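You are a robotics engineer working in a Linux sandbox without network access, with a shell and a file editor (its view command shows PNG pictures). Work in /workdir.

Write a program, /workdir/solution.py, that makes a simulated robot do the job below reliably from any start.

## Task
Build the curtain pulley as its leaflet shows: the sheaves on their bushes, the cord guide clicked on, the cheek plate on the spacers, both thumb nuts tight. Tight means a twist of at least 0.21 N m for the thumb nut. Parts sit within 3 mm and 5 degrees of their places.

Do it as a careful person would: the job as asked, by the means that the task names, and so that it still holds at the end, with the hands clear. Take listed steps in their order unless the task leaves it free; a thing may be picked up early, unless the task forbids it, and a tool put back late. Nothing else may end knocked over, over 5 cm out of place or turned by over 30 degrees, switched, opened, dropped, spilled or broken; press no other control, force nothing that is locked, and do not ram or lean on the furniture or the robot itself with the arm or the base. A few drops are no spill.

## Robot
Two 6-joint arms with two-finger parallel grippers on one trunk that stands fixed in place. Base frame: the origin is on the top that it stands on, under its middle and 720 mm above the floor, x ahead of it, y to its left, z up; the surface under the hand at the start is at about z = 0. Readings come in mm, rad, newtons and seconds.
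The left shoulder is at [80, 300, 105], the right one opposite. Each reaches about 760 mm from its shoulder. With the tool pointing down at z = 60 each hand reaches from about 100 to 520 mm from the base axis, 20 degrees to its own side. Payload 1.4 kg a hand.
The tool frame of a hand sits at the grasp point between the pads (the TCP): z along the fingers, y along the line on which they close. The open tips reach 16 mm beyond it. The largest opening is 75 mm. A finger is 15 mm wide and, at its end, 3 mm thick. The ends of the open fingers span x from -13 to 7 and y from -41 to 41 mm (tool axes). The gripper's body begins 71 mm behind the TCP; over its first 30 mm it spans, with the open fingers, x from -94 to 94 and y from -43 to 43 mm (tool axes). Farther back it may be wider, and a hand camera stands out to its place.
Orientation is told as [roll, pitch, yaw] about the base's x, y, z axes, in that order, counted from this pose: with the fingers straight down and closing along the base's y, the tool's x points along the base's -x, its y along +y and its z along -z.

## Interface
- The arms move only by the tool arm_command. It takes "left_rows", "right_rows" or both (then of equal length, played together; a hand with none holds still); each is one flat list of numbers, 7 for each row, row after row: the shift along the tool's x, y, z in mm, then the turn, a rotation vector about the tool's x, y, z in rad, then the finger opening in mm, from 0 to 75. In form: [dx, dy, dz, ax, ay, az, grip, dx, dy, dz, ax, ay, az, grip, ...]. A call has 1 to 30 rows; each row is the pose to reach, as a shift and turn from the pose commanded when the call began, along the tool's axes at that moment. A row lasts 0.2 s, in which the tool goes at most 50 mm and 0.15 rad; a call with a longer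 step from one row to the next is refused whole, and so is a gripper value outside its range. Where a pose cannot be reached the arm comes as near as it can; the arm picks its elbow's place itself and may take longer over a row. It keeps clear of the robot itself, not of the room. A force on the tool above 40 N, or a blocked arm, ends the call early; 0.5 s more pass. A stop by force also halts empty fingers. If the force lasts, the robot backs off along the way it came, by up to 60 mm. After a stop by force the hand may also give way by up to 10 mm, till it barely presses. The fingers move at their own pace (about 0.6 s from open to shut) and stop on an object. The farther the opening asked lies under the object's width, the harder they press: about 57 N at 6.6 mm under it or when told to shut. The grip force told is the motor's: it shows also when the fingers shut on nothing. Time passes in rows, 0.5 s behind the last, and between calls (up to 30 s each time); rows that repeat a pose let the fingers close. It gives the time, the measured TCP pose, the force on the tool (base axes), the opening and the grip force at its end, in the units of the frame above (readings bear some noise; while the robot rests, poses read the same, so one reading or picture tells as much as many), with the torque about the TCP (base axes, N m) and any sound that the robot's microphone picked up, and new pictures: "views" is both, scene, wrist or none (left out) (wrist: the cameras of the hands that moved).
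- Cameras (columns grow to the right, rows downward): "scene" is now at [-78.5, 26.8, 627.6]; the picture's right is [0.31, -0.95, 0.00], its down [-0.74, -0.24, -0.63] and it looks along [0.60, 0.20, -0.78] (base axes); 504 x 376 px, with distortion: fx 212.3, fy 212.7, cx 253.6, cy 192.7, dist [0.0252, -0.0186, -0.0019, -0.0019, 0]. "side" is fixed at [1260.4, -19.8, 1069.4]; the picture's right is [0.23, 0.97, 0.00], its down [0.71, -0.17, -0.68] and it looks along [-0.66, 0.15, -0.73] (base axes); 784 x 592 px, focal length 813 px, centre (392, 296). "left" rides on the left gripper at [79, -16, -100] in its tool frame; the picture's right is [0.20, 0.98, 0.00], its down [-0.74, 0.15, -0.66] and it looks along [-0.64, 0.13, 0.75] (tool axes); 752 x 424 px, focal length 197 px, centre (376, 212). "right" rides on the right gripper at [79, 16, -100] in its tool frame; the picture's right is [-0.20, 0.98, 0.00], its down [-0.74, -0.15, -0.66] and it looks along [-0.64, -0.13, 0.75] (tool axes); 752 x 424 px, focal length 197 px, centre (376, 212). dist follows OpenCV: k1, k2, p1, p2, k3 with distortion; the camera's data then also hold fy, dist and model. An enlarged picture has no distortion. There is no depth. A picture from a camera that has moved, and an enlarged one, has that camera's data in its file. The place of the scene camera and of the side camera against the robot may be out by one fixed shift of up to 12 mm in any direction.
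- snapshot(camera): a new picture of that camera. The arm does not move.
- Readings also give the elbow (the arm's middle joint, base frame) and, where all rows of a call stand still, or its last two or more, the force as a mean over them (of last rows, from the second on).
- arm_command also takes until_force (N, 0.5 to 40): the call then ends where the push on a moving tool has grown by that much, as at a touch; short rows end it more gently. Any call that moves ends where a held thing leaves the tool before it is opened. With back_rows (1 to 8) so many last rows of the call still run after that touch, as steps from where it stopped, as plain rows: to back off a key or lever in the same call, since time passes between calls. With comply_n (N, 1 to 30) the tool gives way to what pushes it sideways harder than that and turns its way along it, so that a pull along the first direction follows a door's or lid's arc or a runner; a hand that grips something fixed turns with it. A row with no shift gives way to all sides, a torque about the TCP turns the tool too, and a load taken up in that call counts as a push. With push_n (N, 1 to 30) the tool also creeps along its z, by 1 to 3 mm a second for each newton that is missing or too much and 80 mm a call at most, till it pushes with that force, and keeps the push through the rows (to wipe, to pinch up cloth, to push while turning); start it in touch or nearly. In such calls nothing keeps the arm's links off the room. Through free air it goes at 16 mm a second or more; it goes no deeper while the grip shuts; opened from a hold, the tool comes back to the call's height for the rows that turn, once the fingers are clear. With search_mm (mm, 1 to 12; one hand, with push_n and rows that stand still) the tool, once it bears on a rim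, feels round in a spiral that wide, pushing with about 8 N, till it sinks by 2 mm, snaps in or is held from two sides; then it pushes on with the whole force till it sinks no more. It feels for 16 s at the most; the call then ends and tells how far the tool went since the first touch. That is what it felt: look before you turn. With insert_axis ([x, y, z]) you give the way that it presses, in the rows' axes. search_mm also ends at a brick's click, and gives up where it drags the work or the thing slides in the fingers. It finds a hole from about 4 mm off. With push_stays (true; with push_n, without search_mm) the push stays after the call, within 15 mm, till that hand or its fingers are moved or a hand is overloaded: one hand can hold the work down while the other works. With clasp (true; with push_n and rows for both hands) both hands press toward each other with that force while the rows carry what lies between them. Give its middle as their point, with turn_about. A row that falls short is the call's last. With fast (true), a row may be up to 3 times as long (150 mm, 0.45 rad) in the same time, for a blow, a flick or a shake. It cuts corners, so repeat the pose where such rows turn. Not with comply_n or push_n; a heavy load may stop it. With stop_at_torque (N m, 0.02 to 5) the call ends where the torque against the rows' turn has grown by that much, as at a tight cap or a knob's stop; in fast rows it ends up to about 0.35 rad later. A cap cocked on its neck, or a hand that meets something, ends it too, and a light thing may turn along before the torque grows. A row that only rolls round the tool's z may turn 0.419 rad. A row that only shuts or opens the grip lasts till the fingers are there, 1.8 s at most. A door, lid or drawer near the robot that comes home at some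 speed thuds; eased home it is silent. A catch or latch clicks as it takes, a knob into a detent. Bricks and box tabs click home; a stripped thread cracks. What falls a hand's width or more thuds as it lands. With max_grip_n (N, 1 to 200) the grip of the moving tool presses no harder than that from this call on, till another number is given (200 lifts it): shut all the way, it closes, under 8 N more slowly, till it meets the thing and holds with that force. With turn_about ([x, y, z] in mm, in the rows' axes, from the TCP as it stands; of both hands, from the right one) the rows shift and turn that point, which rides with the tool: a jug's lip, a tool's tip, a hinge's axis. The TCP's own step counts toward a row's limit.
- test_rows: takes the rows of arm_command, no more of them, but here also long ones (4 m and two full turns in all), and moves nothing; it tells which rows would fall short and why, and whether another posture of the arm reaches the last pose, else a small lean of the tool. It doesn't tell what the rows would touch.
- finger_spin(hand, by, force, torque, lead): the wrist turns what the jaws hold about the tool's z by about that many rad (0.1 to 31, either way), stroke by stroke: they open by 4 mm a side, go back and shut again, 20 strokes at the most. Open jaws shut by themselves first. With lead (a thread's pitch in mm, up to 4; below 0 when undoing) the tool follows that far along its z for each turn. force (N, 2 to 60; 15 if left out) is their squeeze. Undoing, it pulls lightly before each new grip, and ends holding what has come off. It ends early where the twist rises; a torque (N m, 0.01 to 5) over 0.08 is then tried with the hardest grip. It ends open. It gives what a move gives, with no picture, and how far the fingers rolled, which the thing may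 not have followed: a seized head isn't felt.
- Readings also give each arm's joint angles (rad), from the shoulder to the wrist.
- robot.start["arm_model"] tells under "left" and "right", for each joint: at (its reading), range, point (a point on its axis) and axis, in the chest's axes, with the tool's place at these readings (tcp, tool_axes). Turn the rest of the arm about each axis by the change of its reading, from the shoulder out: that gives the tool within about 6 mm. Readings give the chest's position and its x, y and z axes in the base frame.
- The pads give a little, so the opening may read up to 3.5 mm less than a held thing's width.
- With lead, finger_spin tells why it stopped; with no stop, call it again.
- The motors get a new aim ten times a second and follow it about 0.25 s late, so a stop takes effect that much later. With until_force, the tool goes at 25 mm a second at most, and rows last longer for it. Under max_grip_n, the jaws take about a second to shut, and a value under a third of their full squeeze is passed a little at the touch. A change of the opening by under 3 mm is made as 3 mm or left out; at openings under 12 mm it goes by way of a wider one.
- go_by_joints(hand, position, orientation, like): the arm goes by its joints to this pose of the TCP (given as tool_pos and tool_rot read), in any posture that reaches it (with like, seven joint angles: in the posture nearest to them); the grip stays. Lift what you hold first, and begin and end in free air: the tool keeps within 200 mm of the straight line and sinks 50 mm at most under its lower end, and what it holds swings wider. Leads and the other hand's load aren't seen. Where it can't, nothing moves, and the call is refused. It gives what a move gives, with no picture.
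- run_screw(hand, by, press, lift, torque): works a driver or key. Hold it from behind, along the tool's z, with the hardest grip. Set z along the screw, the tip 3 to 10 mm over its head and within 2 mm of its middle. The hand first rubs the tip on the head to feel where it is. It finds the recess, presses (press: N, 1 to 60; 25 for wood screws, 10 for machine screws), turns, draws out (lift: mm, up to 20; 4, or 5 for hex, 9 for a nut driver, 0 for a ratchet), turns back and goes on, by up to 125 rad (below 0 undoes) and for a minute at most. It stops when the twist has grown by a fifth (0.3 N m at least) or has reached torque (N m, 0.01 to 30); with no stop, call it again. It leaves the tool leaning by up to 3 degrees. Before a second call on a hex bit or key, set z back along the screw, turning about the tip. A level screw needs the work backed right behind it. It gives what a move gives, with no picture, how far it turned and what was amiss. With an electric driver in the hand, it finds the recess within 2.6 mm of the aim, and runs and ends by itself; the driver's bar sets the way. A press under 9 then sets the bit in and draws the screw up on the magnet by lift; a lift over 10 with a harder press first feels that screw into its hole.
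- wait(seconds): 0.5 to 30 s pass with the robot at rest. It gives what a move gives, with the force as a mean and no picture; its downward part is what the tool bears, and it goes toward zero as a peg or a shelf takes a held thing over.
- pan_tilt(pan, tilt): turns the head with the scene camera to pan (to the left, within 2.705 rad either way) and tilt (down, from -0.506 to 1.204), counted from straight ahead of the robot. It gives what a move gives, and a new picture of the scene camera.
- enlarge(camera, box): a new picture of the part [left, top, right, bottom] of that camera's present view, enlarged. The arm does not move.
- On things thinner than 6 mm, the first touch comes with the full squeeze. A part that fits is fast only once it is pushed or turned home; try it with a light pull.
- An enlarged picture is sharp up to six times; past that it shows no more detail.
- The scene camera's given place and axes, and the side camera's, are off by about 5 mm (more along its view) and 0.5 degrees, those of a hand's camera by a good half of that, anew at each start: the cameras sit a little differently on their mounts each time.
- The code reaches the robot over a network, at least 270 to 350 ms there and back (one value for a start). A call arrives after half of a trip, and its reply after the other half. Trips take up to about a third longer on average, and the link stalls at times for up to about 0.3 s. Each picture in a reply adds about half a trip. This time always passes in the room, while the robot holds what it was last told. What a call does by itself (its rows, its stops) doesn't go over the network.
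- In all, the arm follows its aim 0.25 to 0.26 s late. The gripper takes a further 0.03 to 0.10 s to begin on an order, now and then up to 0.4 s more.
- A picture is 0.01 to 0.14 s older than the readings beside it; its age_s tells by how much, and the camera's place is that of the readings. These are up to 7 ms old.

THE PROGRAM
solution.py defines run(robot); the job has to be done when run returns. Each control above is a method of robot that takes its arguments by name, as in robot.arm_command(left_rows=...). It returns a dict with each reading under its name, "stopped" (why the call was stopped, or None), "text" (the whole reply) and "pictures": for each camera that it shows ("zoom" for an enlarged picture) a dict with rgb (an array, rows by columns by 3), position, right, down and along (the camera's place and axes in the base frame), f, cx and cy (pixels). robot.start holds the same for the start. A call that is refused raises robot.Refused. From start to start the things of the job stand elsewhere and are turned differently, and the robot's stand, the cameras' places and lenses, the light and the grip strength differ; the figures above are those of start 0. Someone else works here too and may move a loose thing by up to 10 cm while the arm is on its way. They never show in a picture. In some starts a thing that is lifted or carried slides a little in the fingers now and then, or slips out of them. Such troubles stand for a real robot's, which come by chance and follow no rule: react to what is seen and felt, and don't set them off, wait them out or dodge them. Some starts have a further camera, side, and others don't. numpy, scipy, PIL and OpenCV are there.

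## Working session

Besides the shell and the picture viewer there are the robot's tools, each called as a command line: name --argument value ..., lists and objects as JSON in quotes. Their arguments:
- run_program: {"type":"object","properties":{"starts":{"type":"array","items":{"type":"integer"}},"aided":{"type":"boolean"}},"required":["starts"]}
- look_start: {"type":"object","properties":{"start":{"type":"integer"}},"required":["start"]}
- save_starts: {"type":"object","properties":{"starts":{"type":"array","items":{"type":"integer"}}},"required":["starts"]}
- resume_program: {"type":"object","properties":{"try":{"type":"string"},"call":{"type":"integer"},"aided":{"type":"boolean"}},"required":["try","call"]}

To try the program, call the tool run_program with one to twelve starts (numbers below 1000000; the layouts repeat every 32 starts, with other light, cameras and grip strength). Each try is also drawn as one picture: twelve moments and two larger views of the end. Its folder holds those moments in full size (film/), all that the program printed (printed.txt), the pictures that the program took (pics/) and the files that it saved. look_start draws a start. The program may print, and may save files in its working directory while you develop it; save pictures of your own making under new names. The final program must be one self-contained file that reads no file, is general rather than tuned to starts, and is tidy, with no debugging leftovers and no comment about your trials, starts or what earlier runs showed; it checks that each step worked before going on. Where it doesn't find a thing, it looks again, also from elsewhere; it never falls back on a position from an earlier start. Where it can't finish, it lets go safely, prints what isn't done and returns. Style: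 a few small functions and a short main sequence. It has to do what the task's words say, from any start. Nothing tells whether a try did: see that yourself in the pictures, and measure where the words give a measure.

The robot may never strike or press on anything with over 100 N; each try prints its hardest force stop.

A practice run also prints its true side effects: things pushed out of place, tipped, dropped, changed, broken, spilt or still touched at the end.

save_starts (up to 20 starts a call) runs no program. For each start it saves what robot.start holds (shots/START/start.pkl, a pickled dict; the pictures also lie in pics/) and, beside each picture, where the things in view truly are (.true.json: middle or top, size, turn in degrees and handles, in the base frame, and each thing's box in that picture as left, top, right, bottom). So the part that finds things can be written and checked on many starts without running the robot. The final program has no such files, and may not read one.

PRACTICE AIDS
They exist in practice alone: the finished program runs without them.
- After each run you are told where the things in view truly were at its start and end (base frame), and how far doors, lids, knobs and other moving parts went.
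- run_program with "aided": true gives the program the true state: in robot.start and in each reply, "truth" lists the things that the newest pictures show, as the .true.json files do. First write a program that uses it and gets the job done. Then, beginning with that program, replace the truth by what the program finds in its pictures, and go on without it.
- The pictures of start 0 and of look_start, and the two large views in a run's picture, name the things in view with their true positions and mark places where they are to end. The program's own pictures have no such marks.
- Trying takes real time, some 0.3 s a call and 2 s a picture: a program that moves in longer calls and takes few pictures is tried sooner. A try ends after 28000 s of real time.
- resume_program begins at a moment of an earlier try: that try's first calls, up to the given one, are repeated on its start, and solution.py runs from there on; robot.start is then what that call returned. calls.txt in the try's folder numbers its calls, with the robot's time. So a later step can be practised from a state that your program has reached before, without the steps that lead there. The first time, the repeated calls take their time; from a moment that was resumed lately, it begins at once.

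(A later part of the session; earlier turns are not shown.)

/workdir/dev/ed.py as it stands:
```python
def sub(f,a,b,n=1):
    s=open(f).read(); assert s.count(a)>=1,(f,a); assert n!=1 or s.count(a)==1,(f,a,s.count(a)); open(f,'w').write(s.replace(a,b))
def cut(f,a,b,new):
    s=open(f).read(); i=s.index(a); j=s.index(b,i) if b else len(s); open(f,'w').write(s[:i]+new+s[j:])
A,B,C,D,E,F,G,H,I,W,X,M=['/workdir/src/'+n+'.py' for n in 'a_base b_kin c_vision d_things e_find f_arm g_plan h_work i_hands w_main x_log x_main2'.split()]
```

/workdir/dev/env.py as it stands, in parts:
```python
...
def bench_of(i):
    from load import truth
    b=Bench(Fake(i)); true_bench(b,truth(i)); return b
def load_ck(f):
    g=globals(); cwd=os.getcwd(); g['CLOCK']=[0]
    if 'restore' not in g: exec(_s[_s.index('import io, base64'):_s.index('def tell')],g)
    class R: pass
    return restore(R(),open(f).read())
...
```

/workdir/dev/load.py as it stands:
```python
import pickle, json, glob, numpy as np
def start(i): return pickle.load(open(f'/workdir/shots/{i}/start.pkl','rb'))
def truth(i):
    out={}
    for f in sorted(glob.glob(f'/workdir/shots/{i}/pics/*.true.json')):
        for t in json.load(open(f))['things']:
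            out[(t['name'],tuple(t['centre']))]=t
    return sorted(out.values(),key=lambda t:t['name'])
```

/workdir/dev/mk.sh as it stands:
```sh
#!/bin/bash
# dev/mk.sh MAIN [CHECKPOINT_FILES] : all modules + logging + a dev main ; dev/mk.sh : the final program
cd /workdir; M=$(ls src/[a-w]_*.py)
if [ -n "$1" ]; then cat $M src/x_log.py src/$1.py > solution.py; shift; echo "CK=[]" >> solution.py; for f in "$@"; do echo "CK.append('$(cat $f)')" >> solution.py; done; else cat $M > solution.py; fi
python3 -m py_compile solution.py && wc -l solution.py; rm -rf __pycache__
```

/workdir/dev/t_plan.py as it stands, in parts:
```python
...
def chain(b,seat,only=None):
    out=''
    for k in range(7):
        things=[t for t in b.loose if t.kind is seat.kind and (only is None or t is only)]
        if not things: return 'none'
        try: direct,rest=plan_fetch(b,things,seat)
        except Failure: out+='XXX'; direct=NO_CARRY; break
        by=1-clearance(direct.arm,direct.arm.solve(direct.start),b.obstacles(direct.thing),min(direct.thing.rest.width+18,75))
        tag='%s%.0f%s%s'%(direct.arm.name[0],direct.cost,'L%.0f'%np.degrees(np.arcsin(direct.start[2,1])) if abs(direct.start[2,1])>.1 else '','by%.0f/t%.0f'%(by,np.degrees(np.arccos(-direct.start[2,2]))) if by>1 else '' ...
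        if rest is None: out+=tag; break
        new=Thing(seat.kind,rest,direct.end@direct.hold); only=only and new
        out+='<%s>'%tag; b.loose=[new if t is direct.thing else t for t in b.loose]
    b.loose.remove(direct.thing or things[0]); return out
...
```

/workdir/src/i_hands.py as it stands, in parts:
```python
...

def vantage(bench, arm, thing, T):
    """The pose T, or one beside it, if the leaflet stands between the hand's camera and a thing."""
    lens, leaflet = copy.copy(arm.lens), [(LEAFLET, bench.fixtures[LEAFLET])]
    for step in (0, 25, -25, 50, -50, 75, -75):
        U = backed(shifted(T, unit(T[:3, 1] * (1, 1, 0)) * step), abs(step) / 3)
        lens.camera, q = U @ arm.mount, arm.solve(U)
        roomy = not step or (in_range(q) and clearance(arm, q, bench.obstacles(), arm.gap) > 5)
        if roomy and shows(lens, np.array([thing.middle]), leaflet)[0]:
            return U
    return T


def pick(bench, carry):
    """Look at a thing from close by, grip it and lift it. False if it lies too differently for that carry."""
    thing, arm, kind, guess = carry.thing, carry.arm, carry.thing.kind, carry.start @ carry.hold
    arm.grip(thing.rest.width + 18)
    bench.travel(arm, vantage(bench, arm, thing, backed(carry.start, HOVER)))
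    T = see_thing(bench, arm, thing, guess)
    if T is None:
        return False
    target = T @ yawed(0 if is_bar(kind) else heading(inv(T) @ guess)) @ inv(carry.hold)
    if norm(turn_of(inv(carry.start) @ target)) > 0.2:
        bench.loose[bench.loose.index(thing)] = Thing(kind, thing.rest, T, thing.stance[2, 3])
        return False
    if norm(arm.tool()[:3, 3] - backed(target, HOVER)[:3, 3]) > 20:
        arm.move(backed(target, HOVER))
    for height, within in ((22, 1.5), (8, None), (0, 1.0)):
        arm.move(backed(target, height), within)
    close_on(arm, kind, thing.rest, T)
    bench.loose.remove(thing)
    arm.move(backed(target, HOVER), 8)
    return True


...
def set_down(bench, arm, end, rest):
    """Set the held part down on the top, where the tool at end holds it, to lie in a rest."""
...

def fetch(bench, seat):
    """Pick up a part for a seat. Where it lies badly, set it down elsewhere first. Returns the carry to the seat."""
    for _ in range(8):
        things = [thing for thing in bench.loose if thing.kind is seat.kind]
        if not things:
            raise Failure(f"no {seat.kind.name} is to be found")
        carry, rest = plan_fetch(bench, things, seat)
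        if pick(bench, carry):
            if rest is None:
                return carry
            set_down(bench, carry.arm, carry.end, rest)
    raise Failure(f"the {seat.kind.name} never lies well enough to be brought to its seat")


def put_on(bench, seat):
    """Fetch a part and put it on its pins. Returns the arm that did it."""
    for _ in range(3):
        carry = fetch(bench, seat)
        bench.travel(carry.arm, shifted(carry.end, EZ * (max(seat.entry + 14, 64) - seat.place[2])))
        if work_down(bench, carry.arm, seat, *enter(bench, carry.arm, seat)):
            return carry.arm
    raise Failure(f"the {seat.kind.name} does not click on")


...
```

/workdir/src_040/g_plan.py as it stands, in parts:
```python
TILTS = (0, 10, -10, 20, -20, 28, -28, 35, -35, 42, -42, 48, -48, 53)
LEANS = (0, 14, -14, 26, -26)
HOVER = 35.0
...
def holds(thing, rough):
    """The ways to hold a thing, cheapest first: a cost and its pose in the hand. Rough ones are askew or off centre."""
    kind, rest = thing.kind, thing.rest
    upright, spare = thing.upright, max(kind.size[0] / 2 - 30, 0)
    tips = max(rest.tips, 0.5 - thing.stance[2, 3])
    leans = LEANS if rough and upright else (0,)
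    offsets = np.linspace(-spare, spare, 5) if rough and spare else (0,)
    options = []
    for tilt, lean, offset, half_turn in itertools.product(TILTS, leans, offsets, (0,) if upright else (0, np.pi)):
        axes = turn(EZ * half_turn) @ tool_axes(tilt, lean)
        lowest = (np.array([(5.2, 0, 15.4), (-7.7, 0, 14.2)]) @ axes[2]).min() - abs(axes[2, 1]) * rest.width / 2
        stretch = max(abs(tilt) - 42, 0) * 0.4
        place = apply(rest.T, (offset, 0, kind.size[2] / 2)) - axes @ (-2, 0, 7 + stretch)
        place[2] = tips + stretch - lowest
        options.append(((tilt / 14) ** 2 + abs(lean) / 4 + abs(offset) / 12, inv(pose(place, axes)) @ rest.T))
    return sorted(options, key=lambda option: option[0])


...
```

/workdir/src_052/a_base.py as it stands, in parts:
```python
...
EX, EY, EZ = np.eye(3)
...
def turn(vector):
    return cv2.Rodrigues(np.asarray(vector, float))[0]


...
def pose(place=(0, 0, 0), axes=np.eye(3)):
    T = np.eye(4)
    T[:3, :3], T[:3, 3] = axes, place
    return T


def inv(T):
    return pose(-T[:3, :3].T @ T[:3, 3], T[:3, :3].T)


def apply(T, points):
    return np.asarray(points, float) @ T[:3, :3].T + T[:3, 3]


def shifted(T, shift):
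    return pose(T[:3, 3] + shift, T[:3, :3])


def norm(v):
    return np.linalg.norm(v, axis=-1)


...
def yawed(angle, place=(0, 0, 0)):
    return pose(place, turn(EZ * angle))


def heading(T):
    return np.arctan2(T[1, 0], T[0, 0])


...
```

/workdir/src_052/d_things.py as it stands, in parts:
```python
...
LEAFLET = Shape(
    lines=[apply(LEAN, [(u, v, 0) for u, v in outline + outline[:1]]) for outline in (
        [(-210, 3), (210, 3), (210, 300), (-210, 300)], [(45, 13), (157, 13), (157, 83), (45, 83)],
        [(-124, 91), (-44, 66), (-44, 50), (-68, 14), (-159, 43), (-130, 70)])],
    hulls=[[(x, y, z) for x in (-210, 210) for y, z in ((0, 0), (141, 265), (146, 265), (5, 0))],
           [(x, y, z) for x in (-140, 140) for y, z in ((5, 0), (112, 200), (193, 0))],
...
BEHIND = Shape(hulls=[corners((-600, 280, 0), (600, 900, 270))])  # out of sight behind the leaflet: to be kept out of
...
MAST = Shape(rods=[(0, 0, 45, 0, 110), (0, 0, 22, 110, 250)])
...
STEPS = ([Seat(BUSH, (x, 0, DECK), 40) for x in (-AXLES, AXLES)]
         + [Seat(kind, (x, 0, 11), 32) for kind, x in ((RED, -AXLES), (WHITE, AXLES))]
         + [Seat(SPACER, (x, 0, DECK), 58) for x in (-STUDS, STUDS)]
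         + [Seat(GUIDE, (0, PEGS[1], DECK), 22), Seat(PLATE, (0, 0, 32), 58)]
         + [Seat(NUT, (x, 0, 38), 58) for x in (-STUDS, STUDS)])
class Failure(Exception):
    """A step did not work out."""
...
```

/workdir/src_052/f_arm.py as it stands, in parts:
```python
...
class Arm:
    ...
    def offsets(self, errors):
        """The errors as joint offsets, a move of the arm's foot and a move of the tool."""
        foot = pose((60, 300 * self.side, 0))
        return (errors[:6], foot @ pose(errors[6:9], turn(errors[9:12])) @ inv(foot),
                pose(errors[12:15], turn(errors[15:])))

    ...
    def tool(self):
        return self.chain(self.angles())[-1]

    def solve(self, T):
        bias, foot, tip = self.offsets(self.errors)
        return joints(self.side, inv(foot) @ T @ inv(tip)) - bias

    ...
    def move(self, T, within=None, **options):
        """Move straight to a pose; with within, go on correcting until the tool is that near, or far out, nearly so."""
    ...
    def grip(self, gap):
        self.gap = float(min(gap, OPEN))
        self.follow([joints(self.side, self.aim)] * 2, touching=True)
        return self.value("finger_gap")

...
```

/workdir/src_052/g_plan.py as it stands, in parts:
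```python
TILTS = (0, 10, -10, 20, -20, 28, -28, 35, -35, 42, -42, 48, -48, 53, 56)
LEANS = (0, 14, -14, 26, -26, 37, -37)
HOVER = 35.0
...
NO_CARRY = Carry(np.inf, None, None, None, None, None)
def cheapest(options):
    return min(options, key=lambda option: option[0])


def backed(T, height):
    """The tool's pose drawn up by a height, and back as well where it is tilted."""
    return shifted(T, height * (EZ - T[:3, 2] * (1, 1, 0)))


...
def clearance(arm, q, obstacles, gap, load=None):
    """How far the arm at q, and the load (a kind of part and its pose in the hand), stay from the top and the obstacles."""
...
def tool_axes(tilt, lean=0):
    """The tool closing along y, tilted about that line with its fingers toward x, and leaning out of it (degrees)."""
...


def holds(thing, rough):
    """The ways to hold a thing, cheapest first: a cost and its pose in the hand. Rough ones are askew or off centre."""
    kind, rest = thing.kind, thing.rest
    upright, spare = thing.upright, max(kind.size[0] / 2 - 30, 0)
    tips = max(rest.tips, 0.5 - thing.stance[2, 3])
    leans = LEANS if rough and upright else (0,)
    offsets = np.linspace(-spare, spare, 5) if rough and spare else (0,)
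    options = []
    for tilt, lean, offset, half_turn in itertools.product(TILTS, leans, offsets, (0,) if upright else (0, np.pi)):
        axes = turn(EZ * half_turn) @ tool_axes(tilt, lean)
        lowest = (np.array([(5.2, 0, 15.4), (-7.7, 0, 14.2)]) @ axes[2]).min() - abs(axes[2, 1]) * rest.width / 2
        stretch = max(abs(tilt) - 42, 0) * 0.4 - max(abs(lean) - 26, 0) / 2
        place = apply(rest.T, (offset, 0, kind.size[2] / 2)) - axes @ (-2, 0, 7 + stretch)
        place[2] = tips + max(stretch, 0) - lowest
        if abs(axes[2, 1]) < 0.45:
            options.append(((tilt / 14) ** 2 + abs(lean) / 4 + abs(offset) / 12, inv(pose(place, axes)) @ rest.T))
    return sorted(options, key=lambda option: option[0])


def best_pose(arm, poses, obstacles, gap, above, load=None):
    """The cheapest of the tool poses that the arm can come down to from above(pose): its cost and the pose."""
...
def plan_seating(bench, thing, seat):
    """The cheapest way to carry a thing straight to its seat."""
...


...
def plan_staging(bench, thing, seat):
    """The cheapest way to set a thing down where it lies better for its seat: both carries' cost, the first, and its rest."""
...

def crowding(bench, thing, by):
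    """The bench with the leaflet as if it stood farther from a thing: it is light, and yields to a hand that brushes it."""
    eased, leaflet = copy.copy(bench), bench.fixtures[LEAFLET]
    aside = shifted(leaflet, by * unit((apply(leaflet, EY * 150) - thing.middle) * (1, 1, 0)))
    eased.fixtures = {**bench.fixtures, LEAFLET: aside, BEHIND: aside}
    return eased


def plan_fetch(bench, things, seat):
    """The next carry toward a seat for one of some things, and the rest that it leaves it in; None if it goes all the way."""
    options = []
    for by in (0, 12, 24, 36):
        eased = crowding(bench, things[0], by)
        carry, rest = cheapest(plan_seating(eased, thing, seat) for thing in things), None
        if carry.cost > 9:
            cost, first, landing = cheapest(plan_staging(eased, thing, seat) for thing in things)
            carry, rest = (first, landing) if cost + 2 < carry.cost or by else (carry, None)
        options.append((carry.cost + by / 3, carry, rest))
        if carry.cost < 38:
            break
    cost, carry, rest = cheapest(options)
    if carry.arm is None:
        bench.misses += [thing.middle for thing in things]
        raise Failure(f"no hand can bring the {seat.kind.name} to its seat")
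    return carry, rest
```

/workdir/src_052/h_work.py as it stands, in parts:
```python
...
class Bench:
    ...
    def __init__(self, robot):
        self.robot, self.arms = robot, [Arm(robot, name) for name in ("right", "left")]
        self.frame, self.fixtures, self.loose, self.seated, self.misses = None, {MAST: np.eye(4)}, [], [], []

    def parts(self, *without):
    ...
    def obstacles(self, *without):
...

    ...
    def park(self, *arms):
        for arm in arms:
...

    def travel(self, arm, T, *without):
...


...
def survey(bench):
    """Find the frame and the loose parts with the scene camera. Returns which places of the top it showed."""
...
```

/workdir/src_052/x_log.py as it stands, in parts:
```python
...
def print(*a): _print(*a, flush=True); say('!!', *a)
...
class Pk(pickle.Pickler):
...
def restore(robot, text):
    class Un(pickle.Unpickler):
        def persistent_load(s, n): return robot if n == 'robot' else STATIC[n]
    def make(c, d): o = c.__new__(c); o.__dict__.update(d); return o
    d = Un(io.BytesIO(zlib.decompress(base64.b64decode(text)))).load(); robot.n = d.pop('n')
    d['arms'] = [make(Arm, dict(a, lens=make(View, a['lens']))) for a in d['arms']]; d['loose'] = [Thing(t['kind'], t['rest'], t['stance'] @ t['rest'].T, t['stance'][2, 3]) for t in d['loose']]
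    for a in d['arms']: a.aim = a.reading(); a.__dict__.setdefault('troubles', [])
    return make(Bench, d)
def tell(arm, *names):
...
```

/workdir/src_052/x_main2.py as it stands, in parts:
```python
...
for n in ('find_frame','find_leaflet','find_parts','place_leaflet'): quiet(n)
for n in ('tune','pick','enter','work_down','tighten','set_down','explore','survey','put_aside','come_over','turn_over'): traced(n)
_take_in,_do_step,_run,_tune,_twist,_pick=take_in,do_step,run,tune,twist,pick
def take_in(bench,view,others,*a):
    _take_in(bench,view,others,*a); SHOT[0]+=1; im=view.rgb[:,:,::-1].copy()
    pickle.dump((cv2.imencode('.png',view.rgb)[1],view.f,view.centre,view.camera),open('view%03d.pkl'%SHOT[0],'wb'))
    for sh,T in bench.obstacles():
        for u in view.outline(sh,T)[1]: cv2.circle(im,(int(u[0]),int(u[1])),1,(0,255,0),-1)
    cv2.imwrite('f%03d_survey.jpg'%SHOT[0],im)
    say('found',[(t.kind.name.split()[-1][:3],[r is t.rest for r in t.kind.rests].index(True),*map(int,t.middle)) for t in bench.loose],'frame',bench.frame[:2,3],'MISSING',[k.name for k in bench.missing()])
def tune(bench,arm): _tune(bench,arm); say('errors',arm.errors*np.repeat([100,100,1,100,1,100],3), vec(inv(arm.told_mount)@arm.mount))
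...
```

```bash
cd /workdir && cp -r src src_053a && cd dev && python3 - <<'EOF'
from ed import *
cut(G,'def crowding(',None,'''def plan_fetch(bench, things, seat):
    """The next carry toward a seat for one of some things, and the rest that it leaves it in; None if it goes all the way."""
    carry = cheapest(plan_seating(bench, thing, seat) for thing in things)
    if carry.cost > 9:
        cost, first, rest = cheapest(plan_staging(bench, thing, seat) for thing in things)
        if cost + 2 < carry.cost:
            return first, rest
    return carry, None


def swung(bench, end):
    """The bench as it will be once one end of the leaflet is pushed back."""
    then, pivot = copy.copy(bench), pose((-120 * end, 96, 0))
    leaflet = bench.fixtures[LEAFLET] @ pivot @ yawed(0.18 * end) @ inv(pivot)
    then.fixtures = {**bench.fixtures, LEAFLET: leaflet, BEHIND: leaflet}
    return then


def plan_nudge(bench, end):
    """The arm and the poses from and to which its shut fingers push one end of the leaflet back, low on its face."""
    leaflet, options = bench.fixtures[LEAFLET], []
    tips, stroke = apply(leaflet, (150 * end, 0, 25)), leaflet[:3, 1] * 63
    poses = [pose(tips, turn(EZ * a) @ tool_axes(tilt)) @ pose((0, 0, -15)) for tilt in TILTS for a in np.arange(0, 6.2, 0.2)]
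    others = [(shape, T) for shape, T in bench.obstacles() if shape is not LEAFLET]
    for arm in bench.arms:
        clear = [T for T in poses if clearance(arm, arm.solve(T), bench.obstacles(), 0) > 7]
        options.append((*best_pose(arm, clear, others, 0, lambda T: shifted(T, stroke)), arm))
    _, start, arm = cheapest(options)
    if start is None:
        raise Failure("no hand can push the leaflet back")
    return arm, start, shifted(start, stroke)
''')
sub(G,"LEANS = (0, 14, -14, 26, -26, 37, -37)","LEANS = (0, 14, -14, 26, -26)")
sub(G,"stretch = max(abs(tilt) - 42, 0) * 0.4 - max(abs(lean) - 26, 0) / 2","stretch = max(abs(tilt) - 42, 0) * 0.4")
sub(G,"tips + max(stretch, 0) - lowest","tips + stretch - lowest")
cut(I,'def vantage(','def pick(','')
sub(I,"vantage(bench, arm, thing, backed(carry.start, HOVER))","backed(carry.start, HOVER)")
sub(I,'''    if norm(arm.tool()[:3, 3] - backed(target, HOVER)[:3, 3]) > 20:
        arm.move(backed(target, HOVER))
''','')
cut(I,'def fetch(','def put_on(','''def make_way(bench, end):
    """Slide one end of the leaflet back, by less than it may be out of place, and see how things then stand."""
    arm, start, finish = plan_nudge(bench, end)
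    arm.grip(0)
    bench.travel(arm, backed(start, HOVER))
    arm.move(start, 3, pace=0.5)
    arm.move(finish, pace=0.15, until_force=15)
    bench.fixtures, bench.made_way = swung(bench, end).fixtures, True
    arm.move(backed(start, HOVER), pace=0.5)
    bench.park(arm)
    survey(bench)


def fetch(bench, seat):
    """Pick up a part for a seat and return the carry to it. First make room for the hand, or lay the part better, if need be."""
    for _ in range(8):
        things = [thing for thing in bench.loose if thing.kind is seat.kind]
        if not things:
            raise Failure(f"no {seat.kind.name} is to be found")
        carry, rest = plan_fetch(bench, things, seat)
        end = np.sign(apply(inv(bench.fixtures[LEAFLET]), things[0].middle)[0])
        if carry.cost > 22 and not bench.made_way and plan_fetch(swung(bench, end), things, seat)[0].cost < carry.cost - 4:
            make_way(bench, end)
        elif carry.arm is None:
            bench.misses += [thing.middle for thing in things]
            raise Failure(f"no hand can bring the {seat.kind.name} to its seat")
        elif pick(bench, carry):
            if rest is None:
                return carry
            set_down(bench, carry.arm, carry.end, rest)
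    raise Failure(f"the {seat.kind.name} never lies well enough to be brought to its seat")


''')
sub(H,'''        self.frame, self.fixtures, self.loose, self.seated, self.misses = None, {MAST: np.eye(4)}, [], [], []
''','''        self.frame, self.fixtures, self.made_way = None, {MAST: np.eye(4)}, False
        self.loose, self.seated, self.misses = [], [], []
''')
sub(X,"    return make(Bench, d)","    d.setdefault('made_way', False)\n    return make(Bench, d)")
sub(M,"'turn_over')","'turn_over','make_way')")
sub(M,"'frame',bench.frame[:2,3],","'frame',bench.frame[:2,3],'leaflet',apply(bench.fixtures[LEAFLET],(0,96.5,0))[:2],'%.1f'%np.degrees(heading(bench.fixtures[LEAFLET])),")
EOF
cat > t_nudge.py <<'EOF'
from t_plan import *
for f in sys.argv[1:]:
    b=load_ck(f); seat=[s for s in STEPS if s not in b.seated][0]; things=[t for t in b.loose if t.kind is seat.kind]
    end=np.sign(apply(inv(b.fixtures[LEAFLET]), things[0].middle)[0]); print(f,things[0].middle,end)
    for e in (b,swung(b,end)):
        t=time.time(); c,rest=plan_fetch(e,things,seat)
        print('  ',c.cost, c.arm and (c.arm.name,'tilt %.0f lean %.0f'%(np.degrees(np.arccos(-c.start[2,2])),np.degrees(np.arcsin(c.start[2,1]))),c.arm.solve(c.start)),'%.0fs'%(time.time()-t))
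    t=time.time(); arm,s,f=plan_nudge(b,end); print('  ',arm.name,s[:3,3],s[:3,2],f[:3,3],arm.solve(s),arm.solve(f),'%.0fs'%(time.time()-t))
EOF
ls ../runs/052_start67/ck_*spacer*; python3 t_nudge.py ../runs/035_start41/ck_344_spacer.txt ../runs/052_start67/ck_357_spacer.txt ../runs/035_start35/ck_353*
```

```text
../runs/052_start67/ck_294_spacer.txt
../runs/052_start67/ck_357_spacer.txt
../runs/035_start41/ck_344_spacer.txt [762.919 153.485  12.   ] -1.0
   inf None 2s
   56.00046601085255 ('left', 'tilt 60 lean -14', array([-0.181,  1.276,  0.53 ,  0.382,  0.034, -0.207])) 3s
   left [634.857 129.103  34.027] [ 0.799  0.    -0.602] [679.733  84.886  34.027] [-0.36   0.774  1.351  0.212 -0.327 -0.186] [-0.406  1.074  0.794  0.479 -0.363 -0.216] 1s
../runs/052_start67/ck_357_spacer.txt [ 744.396 -271.857   12.   ] -1.0
   23.955999912842902 ('right', 'tilt 54 lean 8', array([0.163, 1.249, 0.486, 0.545, 0.518, 0.592])) 3s
   16.889466326293718 ('right', 'tilt 53 lean 0', array([0.079, 1.098, 0.794, 0.303, 0.071, 0.046])) 2s
   right [ 593.935 -253.222   39.095] [ 0.335  0.068 -0.94 ] [ 598.409 -316.063   39.095] [ 0.115  1.003  0.675  1.093 -0.018 -0.088] [-0.007  1.024  0.636  1.117 -0.057 -0.203] 1s
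../runs/035_start35/ck_353_spacer.txt [ 752.941 -263.754   12.   ] -1.0
   31.921871140809074 ('right', 'tilt 57 lean 8', array([0.168, 1.21 , 0.591, 0.44 , 0.552, 0.57 ])) 3s
   29.049898542853093 ('right', 'tilt 56 lean 0', array([0.076, 1.061, 0.898, 0.184, 0.074, 0.049])) 3s
   right [ 594.831 -243.252   39.095] [ 0.335  0.068 -0.94 ] [ 599.079 -306.108   39.095] [ 0.115  0.97   0.738  1.062 -0.021 -0.079] [-0.007  0.982  0.719  1.076 -0.061 -0.195] 1s
```

```bash
cd /workdir && head -24 runs/049_start41/trace.txt | cut -c1-210; grep -m2 "errors" runs/035_start41/trace.txt | cut -c1-250; grep -m1 found runs/035_start41/trace.txt | cut -c1-400;  cd dev; python3 - <<'EOF'
from env import *
from load import truth
b=load_ck('/workdir/runs/035_start41/ck_168_bush.txt'); tb=bench_of(9)
print(b.frame[:3,3],tb.frame[:3,3],np.degrees(heading(inv(tb.frame)@b.frame)))
M=tb.frame@inv(b.frame)
for t in b.loose:
    p=apply(M,t.middle); o=min(tb.loose,key=lambda u:norm(u.middle-p)); print(t.kind.name,o.middle,(p-o.middle).round(1))
for a in b.arms: print(a.name,apply(M@a.offsets(a.errors)[1],(60,300*a.side,0)),a.errors[:6])
EOF
```

```text
   0.0 restored [0.9, 39.6]
   0.0 CHECKPOINT 344 spacer
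   0.0 plan l 37 t60
   0.0 pick  
 688.6    fit spacer [1] 0.93 [ 0.04 -0.02 -0.01  0.01 -0.05 -0.  ]
 690.8    move [723.6 162.7  60. ] off [1.1 4.8 3.6] [-0.  -0.   0.2] F [-5.2  0.6  0.4] gap 36.5
 693.1    move [734.5 160.   47. ] off [3.5 1.  3.1] [ 0.2 -1.2  0.3] F [-1.8  1.7  1.3] gap 36.5
 694.2    move [746.3 157.1  33. ] off [-1.8 -0.  -5.2] [ 0.3  0.5 -0. ] F [-3.2  1.8  1.6] gap 36.5
 696.5    move [753.  155.4  25. ] off [-0.7 -2.2  1.2] [-0.4 -0.2  0. ] F [ 5.  -0.8 -1.3] gap 36.5
 698.0    grip 0.0 41.0
 698.0 !! Trouble: the spacer is not in the hand.
 701.0    move [722.  158.5  61.8] off [ 2.4 -2.  11.2] [-0.6 -1.9 -0.4] F [ 2.7 -0.2 -0.7] gap 10.1
 711.3 survey 
 730.4 found [('gui', 1, 263, 193, 9), ('pla', 0, 630, 298, 19), ('nut', 0, 487, 77, 9), ('nut', 0, 127, 178, 9), ('spa', 0, 772, 153, 12)] frame [392.37 145.81] MISSING []
 730.4   survey ->  cpu 15
 730.4 explore  
 730.4 !! Trouble: no hand can bring the spacer to its seat.
 756.0 survey 
 775.0 found [('gui', 1, 263, 193, 9), ('pla', 0, 630, 298, 19), ('nut', 0, 487, 77, 9), ('nut', 0, 127, 178, 9), ('spa', 0, 772, 153, 12)] frame [392.37 145.81] MISSING []
 775.0   survey ->  cpu 15
 775.0 explore  
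 775.0 !! Trouble: no hand can bring the spacer to its seat.
 775.0 survey 
 818.3 found [('gui', 1, 263, 193, 9), ('pla', 0, 630, 298, 19), ('nut', 0, 487, 77, 9), ('nut', 0, 127, 178, 9)] frame [392.38 145.81] MISSING ['spacer']
 100.9 errors [-0.8  -1.12  1.06  1.05 -0.52 -5.43 18.91 -0.12 -1.22 -0.47 -0.12 -0.11  0.57  0.16  0.29 -0.09 -0.03 -0.07] [ 4.56 -0.33 -3.44 -0.27 -0.21 -0.24]
 155.5 errors [ 0.26  0.17 -1.54 -7.52  5.   -4.39 -2.89  6.76 -1.11  1.16 -0.18  0.04  0.18  0.24  0.54  0.11 -0.02 -0.07] [ 2.01 -3.97  5.37 -0.07  0.04 -0.05]
  39.0 found [('gui', 1, 263, 193, 9), ('pla', 0, 630, 298, 19), ('nut', 0, 487, 77, 9), ('bus', 0, 309, -12, 12), ('nut', 0, 127, 178, 9), ('bus', 0, 220, 276, 12), ('she', 0, 324, 365, 9), ('she', 0, 110, 61, 9), ('spa', 0, 457, 402, 12)] frame [392.47 145.88] MISSING ['spacer']
[392.469 145.881   0.   ] [374.707 148.293   0.   ] -0.41504338872916774
cord guide [246. 195.   9.] [-0.5 -0.2  0. ]
cheek plate [612. 303.  19.] [-0.1 -0.5  0. ]
thumb nut [470.  81.   9.] [ 0.4 -0.1  0. ]
thumb nut [111. 180.   9.] [-1.1 -0.5  0. ]
bush [203. 278.  12.] [-1.1 -0.1  0. ]
white sheave [306. 368.   9.] [-1.3 -0.5  0. ]
red sheave [95. 62.  9.] [-1.3 -0.3  0. ]
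spacer [438. 406.  12.] [-0.3 -0.7  0. ]
spacer [744. 159.  12.] [ 1.1 -0.4  0. ]
right [  64.384 -299.972   -1.215] [-0.008 -0.011  0.011  0.01  -0.005 -0.054]
left [ 38.188 306.739  -1.114] [ 0.003  0.002 -0.015 -0.075  0.05  -0.044]
```

```bash
cd /workdir/dev && python3 - <<'EOF'
from ed import *
sub('t_plan.py','''        try: direct,rest=plan_fetch(b,things,seat)
        except Failure: out+='XXX'; direct=NO_CARRY; break
''','''        direct,rest=plan_fetch(b,things,seat); end=np.sign(apply(inv(b.fixtures[LEAFLET]), things[0].middle)[0])
        if direct.cost>22 and not b.made_way and plan_fetch(swung(b,end),things,seat)[0].cost<direct.cost-4:
            try: plan_nudge(b,end); out+='NUDGE'; b.fixtures=swung(b,end).fixtures; b.made_way=True; continue
            except Failure: out+='NONUDGE'
        if direct.arm is None: out+='XXX'; break
''')
EOF
cat t_fall.py; (python3 t_plan.py $(seq 0 15) > /tmp/a.txt 2>&1 &); python3 t_plan.py $(seq 16 31) > /tmp/b.txt; sleep 20; cat /tmp/a.txt /tmp/b.txt | grep "NUDGE\|XXX\|Error\|[lr][2-9][0-9]" | cut -c1-200
```

```text
from t_plan import *
rng=np.random.default_rng(int(sys.argv[1])); res={}
for n in range(int(sys.argv[2])):
    i=int(rng.integers(32)); k,r=[(0,1),(1,1),(0,2),(4,1),(8,1),(8,2),(1,0),(0,1)][n%8]; b=ready(i); seat=STEPS[k]; kind=seat.kind
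    for s in STEPS[:k]:
        b.seated.append(s); L=[t for t in b.loose if t.kind is s.kind]
        if L: b.loose.remove(L[0])
    b.loose=[t for t in b.loose if t.kind is not kind]
    while True:
        P=np.r_[b.frame[:2,3]+rng.normal(0,130,2),0]; deck=FRAME.distance(apply(inv(b.frame),[(*P[:2],5)]))[0]<-.1
        th=Thing(kind,kind.rests[r],yawed(rng.uniform(0,6.3),P)@kind.rests[r].T,DECK*deck); pts=apply(th.T,kind.shape.points)
        if all(sh.distance(apply(inv(T),pts)).min()>-.3 for sh,T in b.obstacles()) and apply(inv(b.fixtures[LEAFLET]),P)[1]<0: break
    b.loose.append(th); t0=time.time(); o=chain(b,seat,th)
    print('%d %s%d %s%s L%.0f: %s t%.0f'%(i,kind.name.split()[-1][:3],r,apply(inv(b.frame),P)[:2].round().astype(int),'D'*int(deck),-apply(inv(b.fixtures[LEAFLET]),P)[1],o,time.time()-t0),end=' | ',flush=True)
0 l1 l2 l10 l5 l2 l3 <r1>l1 l13 l4 [l25/0] l3 [l25/0] t8
1 r1 r1 r4 l5 l2 l3 <r1>r1 l1 l4 [l25/0] r4 [r25/0] t3
2 l1 l1 l4 l4 l1 l2 <l3>l1 l5 l4 [l25/0] l4 [r25/0] t4
3 r3 l7 r5 l5 r5 NUDGEr22 <r1>r3 <r19L11>r2 r7 [r13/35] r4 [r25/0] t13
4 r1 r1 r4 r4 l2 l3 <r3>r1 l2 l4 [l25/0] r4 [r25/0] t4
5 r1 r3 r4 r5 l2 l3 <r3>r1 l3 l4 [l25/0] r3 [r25/0] t4
6 l1 l1 l4 l4 l1 l2 <l1>l1 l5 l3 [l25/0] l3 [l25/0] t4
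7 r1 r1 r4 l5 l2 l3 <r2>r1 l2 l4 [l25/0] r3 [r25/0] t4
8 r1 l3 l4 l6 l2 r7 <r1>r1 l2 l4 [l25/0] r3 [r25/0] t4
9 l1 l1 l6 l4 l2 NUDGEl20 <l1>l1 <l7L-14>l1 l4 [l25/0] l4 [l25/0] t13
10 l1 r2 r5 r4 l1 l2 <l3>l0 l1 l3 [l25/0] r4 [r25/0] t4
11 r1 r1 r4 r4 l2 l2 <r6>r0 l1 l3 [l25/0] r3 [r25/0] t5
12 l1 l7 l7 l4 l2 l2 <r1>l1 l7 l4 [l25/0] l3 [l25/0] t4
13 l1 l4 l5 l4 l1 l1 <l5>l1 l2 l3 [l25/0] l3 [l25/0] t5
14 r1 r1 r4 l7 l2 r3 <r3>r1 l5 l4 [r25/0] r4 [r25/0] t4
15 l1 l1 <r2>l4 l4 l1 l1 <l4>l1 l1 l3 [l25/0] l4 [l25/0] t5
16 l1 r1 l4 l4 l1 l2 <l23>l1 l4 l4 [l25/0] r4 [r25/0] t9
17 l1 l1 l4 l4 l1 l1 <l2>l1 l3 l3 [l25/0] l4 [l25/0] t5
18 r1 r1 r4 l5 l2 r3 <r1>r1 l1 r4 [r25/0] r7 [r25/0] t4
19 r1 r1 r4 l5 l2 r2 <r1>r1 l1 l4 [l25/0] r5 [r25/0] t3
20 l1 r1 r4 l5 l2 l3 <r1>r1 l1 l4 [l25/0] r3 [r25/0] t4
21 l1 l1 l4 l4 l1 l1 <r3>l1 l2 l3 [l25/0] <r5>r3 [r25/0] t12
22 l1 l1 l5 l4 l2 l13 <l1>l1 l7 l4 [l25/0] l4 [l25/0] t6
23 r1 r1 r4 r4 r2 r2 <r1>r1 l5 l4 [r25/0] r3 [r25/0] t4
24 r1 r1 r4 r4 l2 l3 <r3>r0 l2 l4 [l25/0] r3 [r25/0] t4
25 r1 r1 r4 r4 r2 r4 <r1>r1 r4 l4 [r25/0] r3 [r25/0] t3
26 l1 none l5 l4 l1 l2 <l2>l1 l5 l4 [l25/0] l5 [l25/0] t5
27 l1 r1 r4 l5 l2 r5 <r1>r0 l1 l4 [l25/0] r3 [r25/0] t4
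28 l1 l4 l7 l4 l2 l3 <l1>l1 l5 l4 [l25/0] l4 [l25/0] t4
29 l1 r3 l4 l4 l2 l2 <r5>l1 l3 l3 [l25/0] l3 [r25/0] t6
30 l1 r3 r4 l5 l2 l3 <r4>r1 l1 l4 [l25/0] r3 [r25/0] t4
31 l1 r3 <r4>l4 l4 l1 l1 <r1>l1 l3 l4 [l25/0] l14 [r25/0] t15
```

```bash
cd /workdir/dev && python3 - <<'EOF'
from ed import *
sub(G,"if cost + 2 < carry.cost:","if cost + 5 < 1.5 * carry.cost:")
EOF
python3 t_plan.py 3 9 0 22 31 16; (timeout 400 python3 t_fall.py 1 64 > /tmp/a.txt 2>&1 &); timeout 400 python3 t_fall.py 2 64 > /tmp/b.txt; sleep 10; cat /tmp/a.txt /tmp/b.txt | tr '|' '\n' | wc -l;  cat /tmp/a.txt /tmp/b.txt | tr '|' '\n' | grep "XXX\|NUDGE\|Error" | tr '\n' '|'
```

```text
3 r3 l7 r5 l5 r5 NUDGE<r20L8>r2 <r1>r3 <r19L11>r2 r7 [r13/35] r4 [r25/0] t13
9 l1 l1 l6 l4 l2 NUDGE<l20>l1 <l1>l1 <l7L-14>l1 l4 [l25/0] l4 [l25/0] t13
0 l1 l2 <l5>l4 l5 l2 l3 <r1>l1 <l12L-12>l1 l4 [l25/0] l3 [l25/0] t9
22 l1 l1 l5 l4 l2 <l12>l1 <l1>l1 l7 l4 [l25/0] l4 [l25/0] t6
31 l1 r3 <r4>l4 l4 l1 l1 <r1>l1 l3 l4 [l25/0] <l10L-24>l3 [r25/0] t15
16 l1 r1 l4 l4 l1 l2 <l23>l1 l4 l4 [l25/0] r4 [r25/0] t8
127
15 bus1 [-43 107] L68: XXX t1 | 16 bus1 [-124   42] L166: XXX t1 | 13 spa1 [99 45]D L124: XXX t1 | 24 nut2 [ 246 -352] L535: XXX t16 | 8 bus1 [-86  84] L127: XXX t1 | 20 bus1 [ 90 -14]D L224: XXX t1 | 24 spa1 [ -80 -321] L486: XXX t1 | 24 bus1 [124 -42] L218: XXX t1 | 15 bus1 [121  21] L145: XXX t1 | 27 spa1 [-403 -319] L532: XXX t1 | 25 spa1 [-172   90] L94: XXX t1 | 23 nut1 [-255   74] L120: XXX t1 | 6 bus2 [  61 -268] L427: XXX t15 | 9 bus1 [-56  84] L111: XXX t1 |
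```

```bash
cd /workdir && dev/mk.sh x_main2 && rm -rf src_053a && cp -r src src_053
```

```text
1746 solution.py
```

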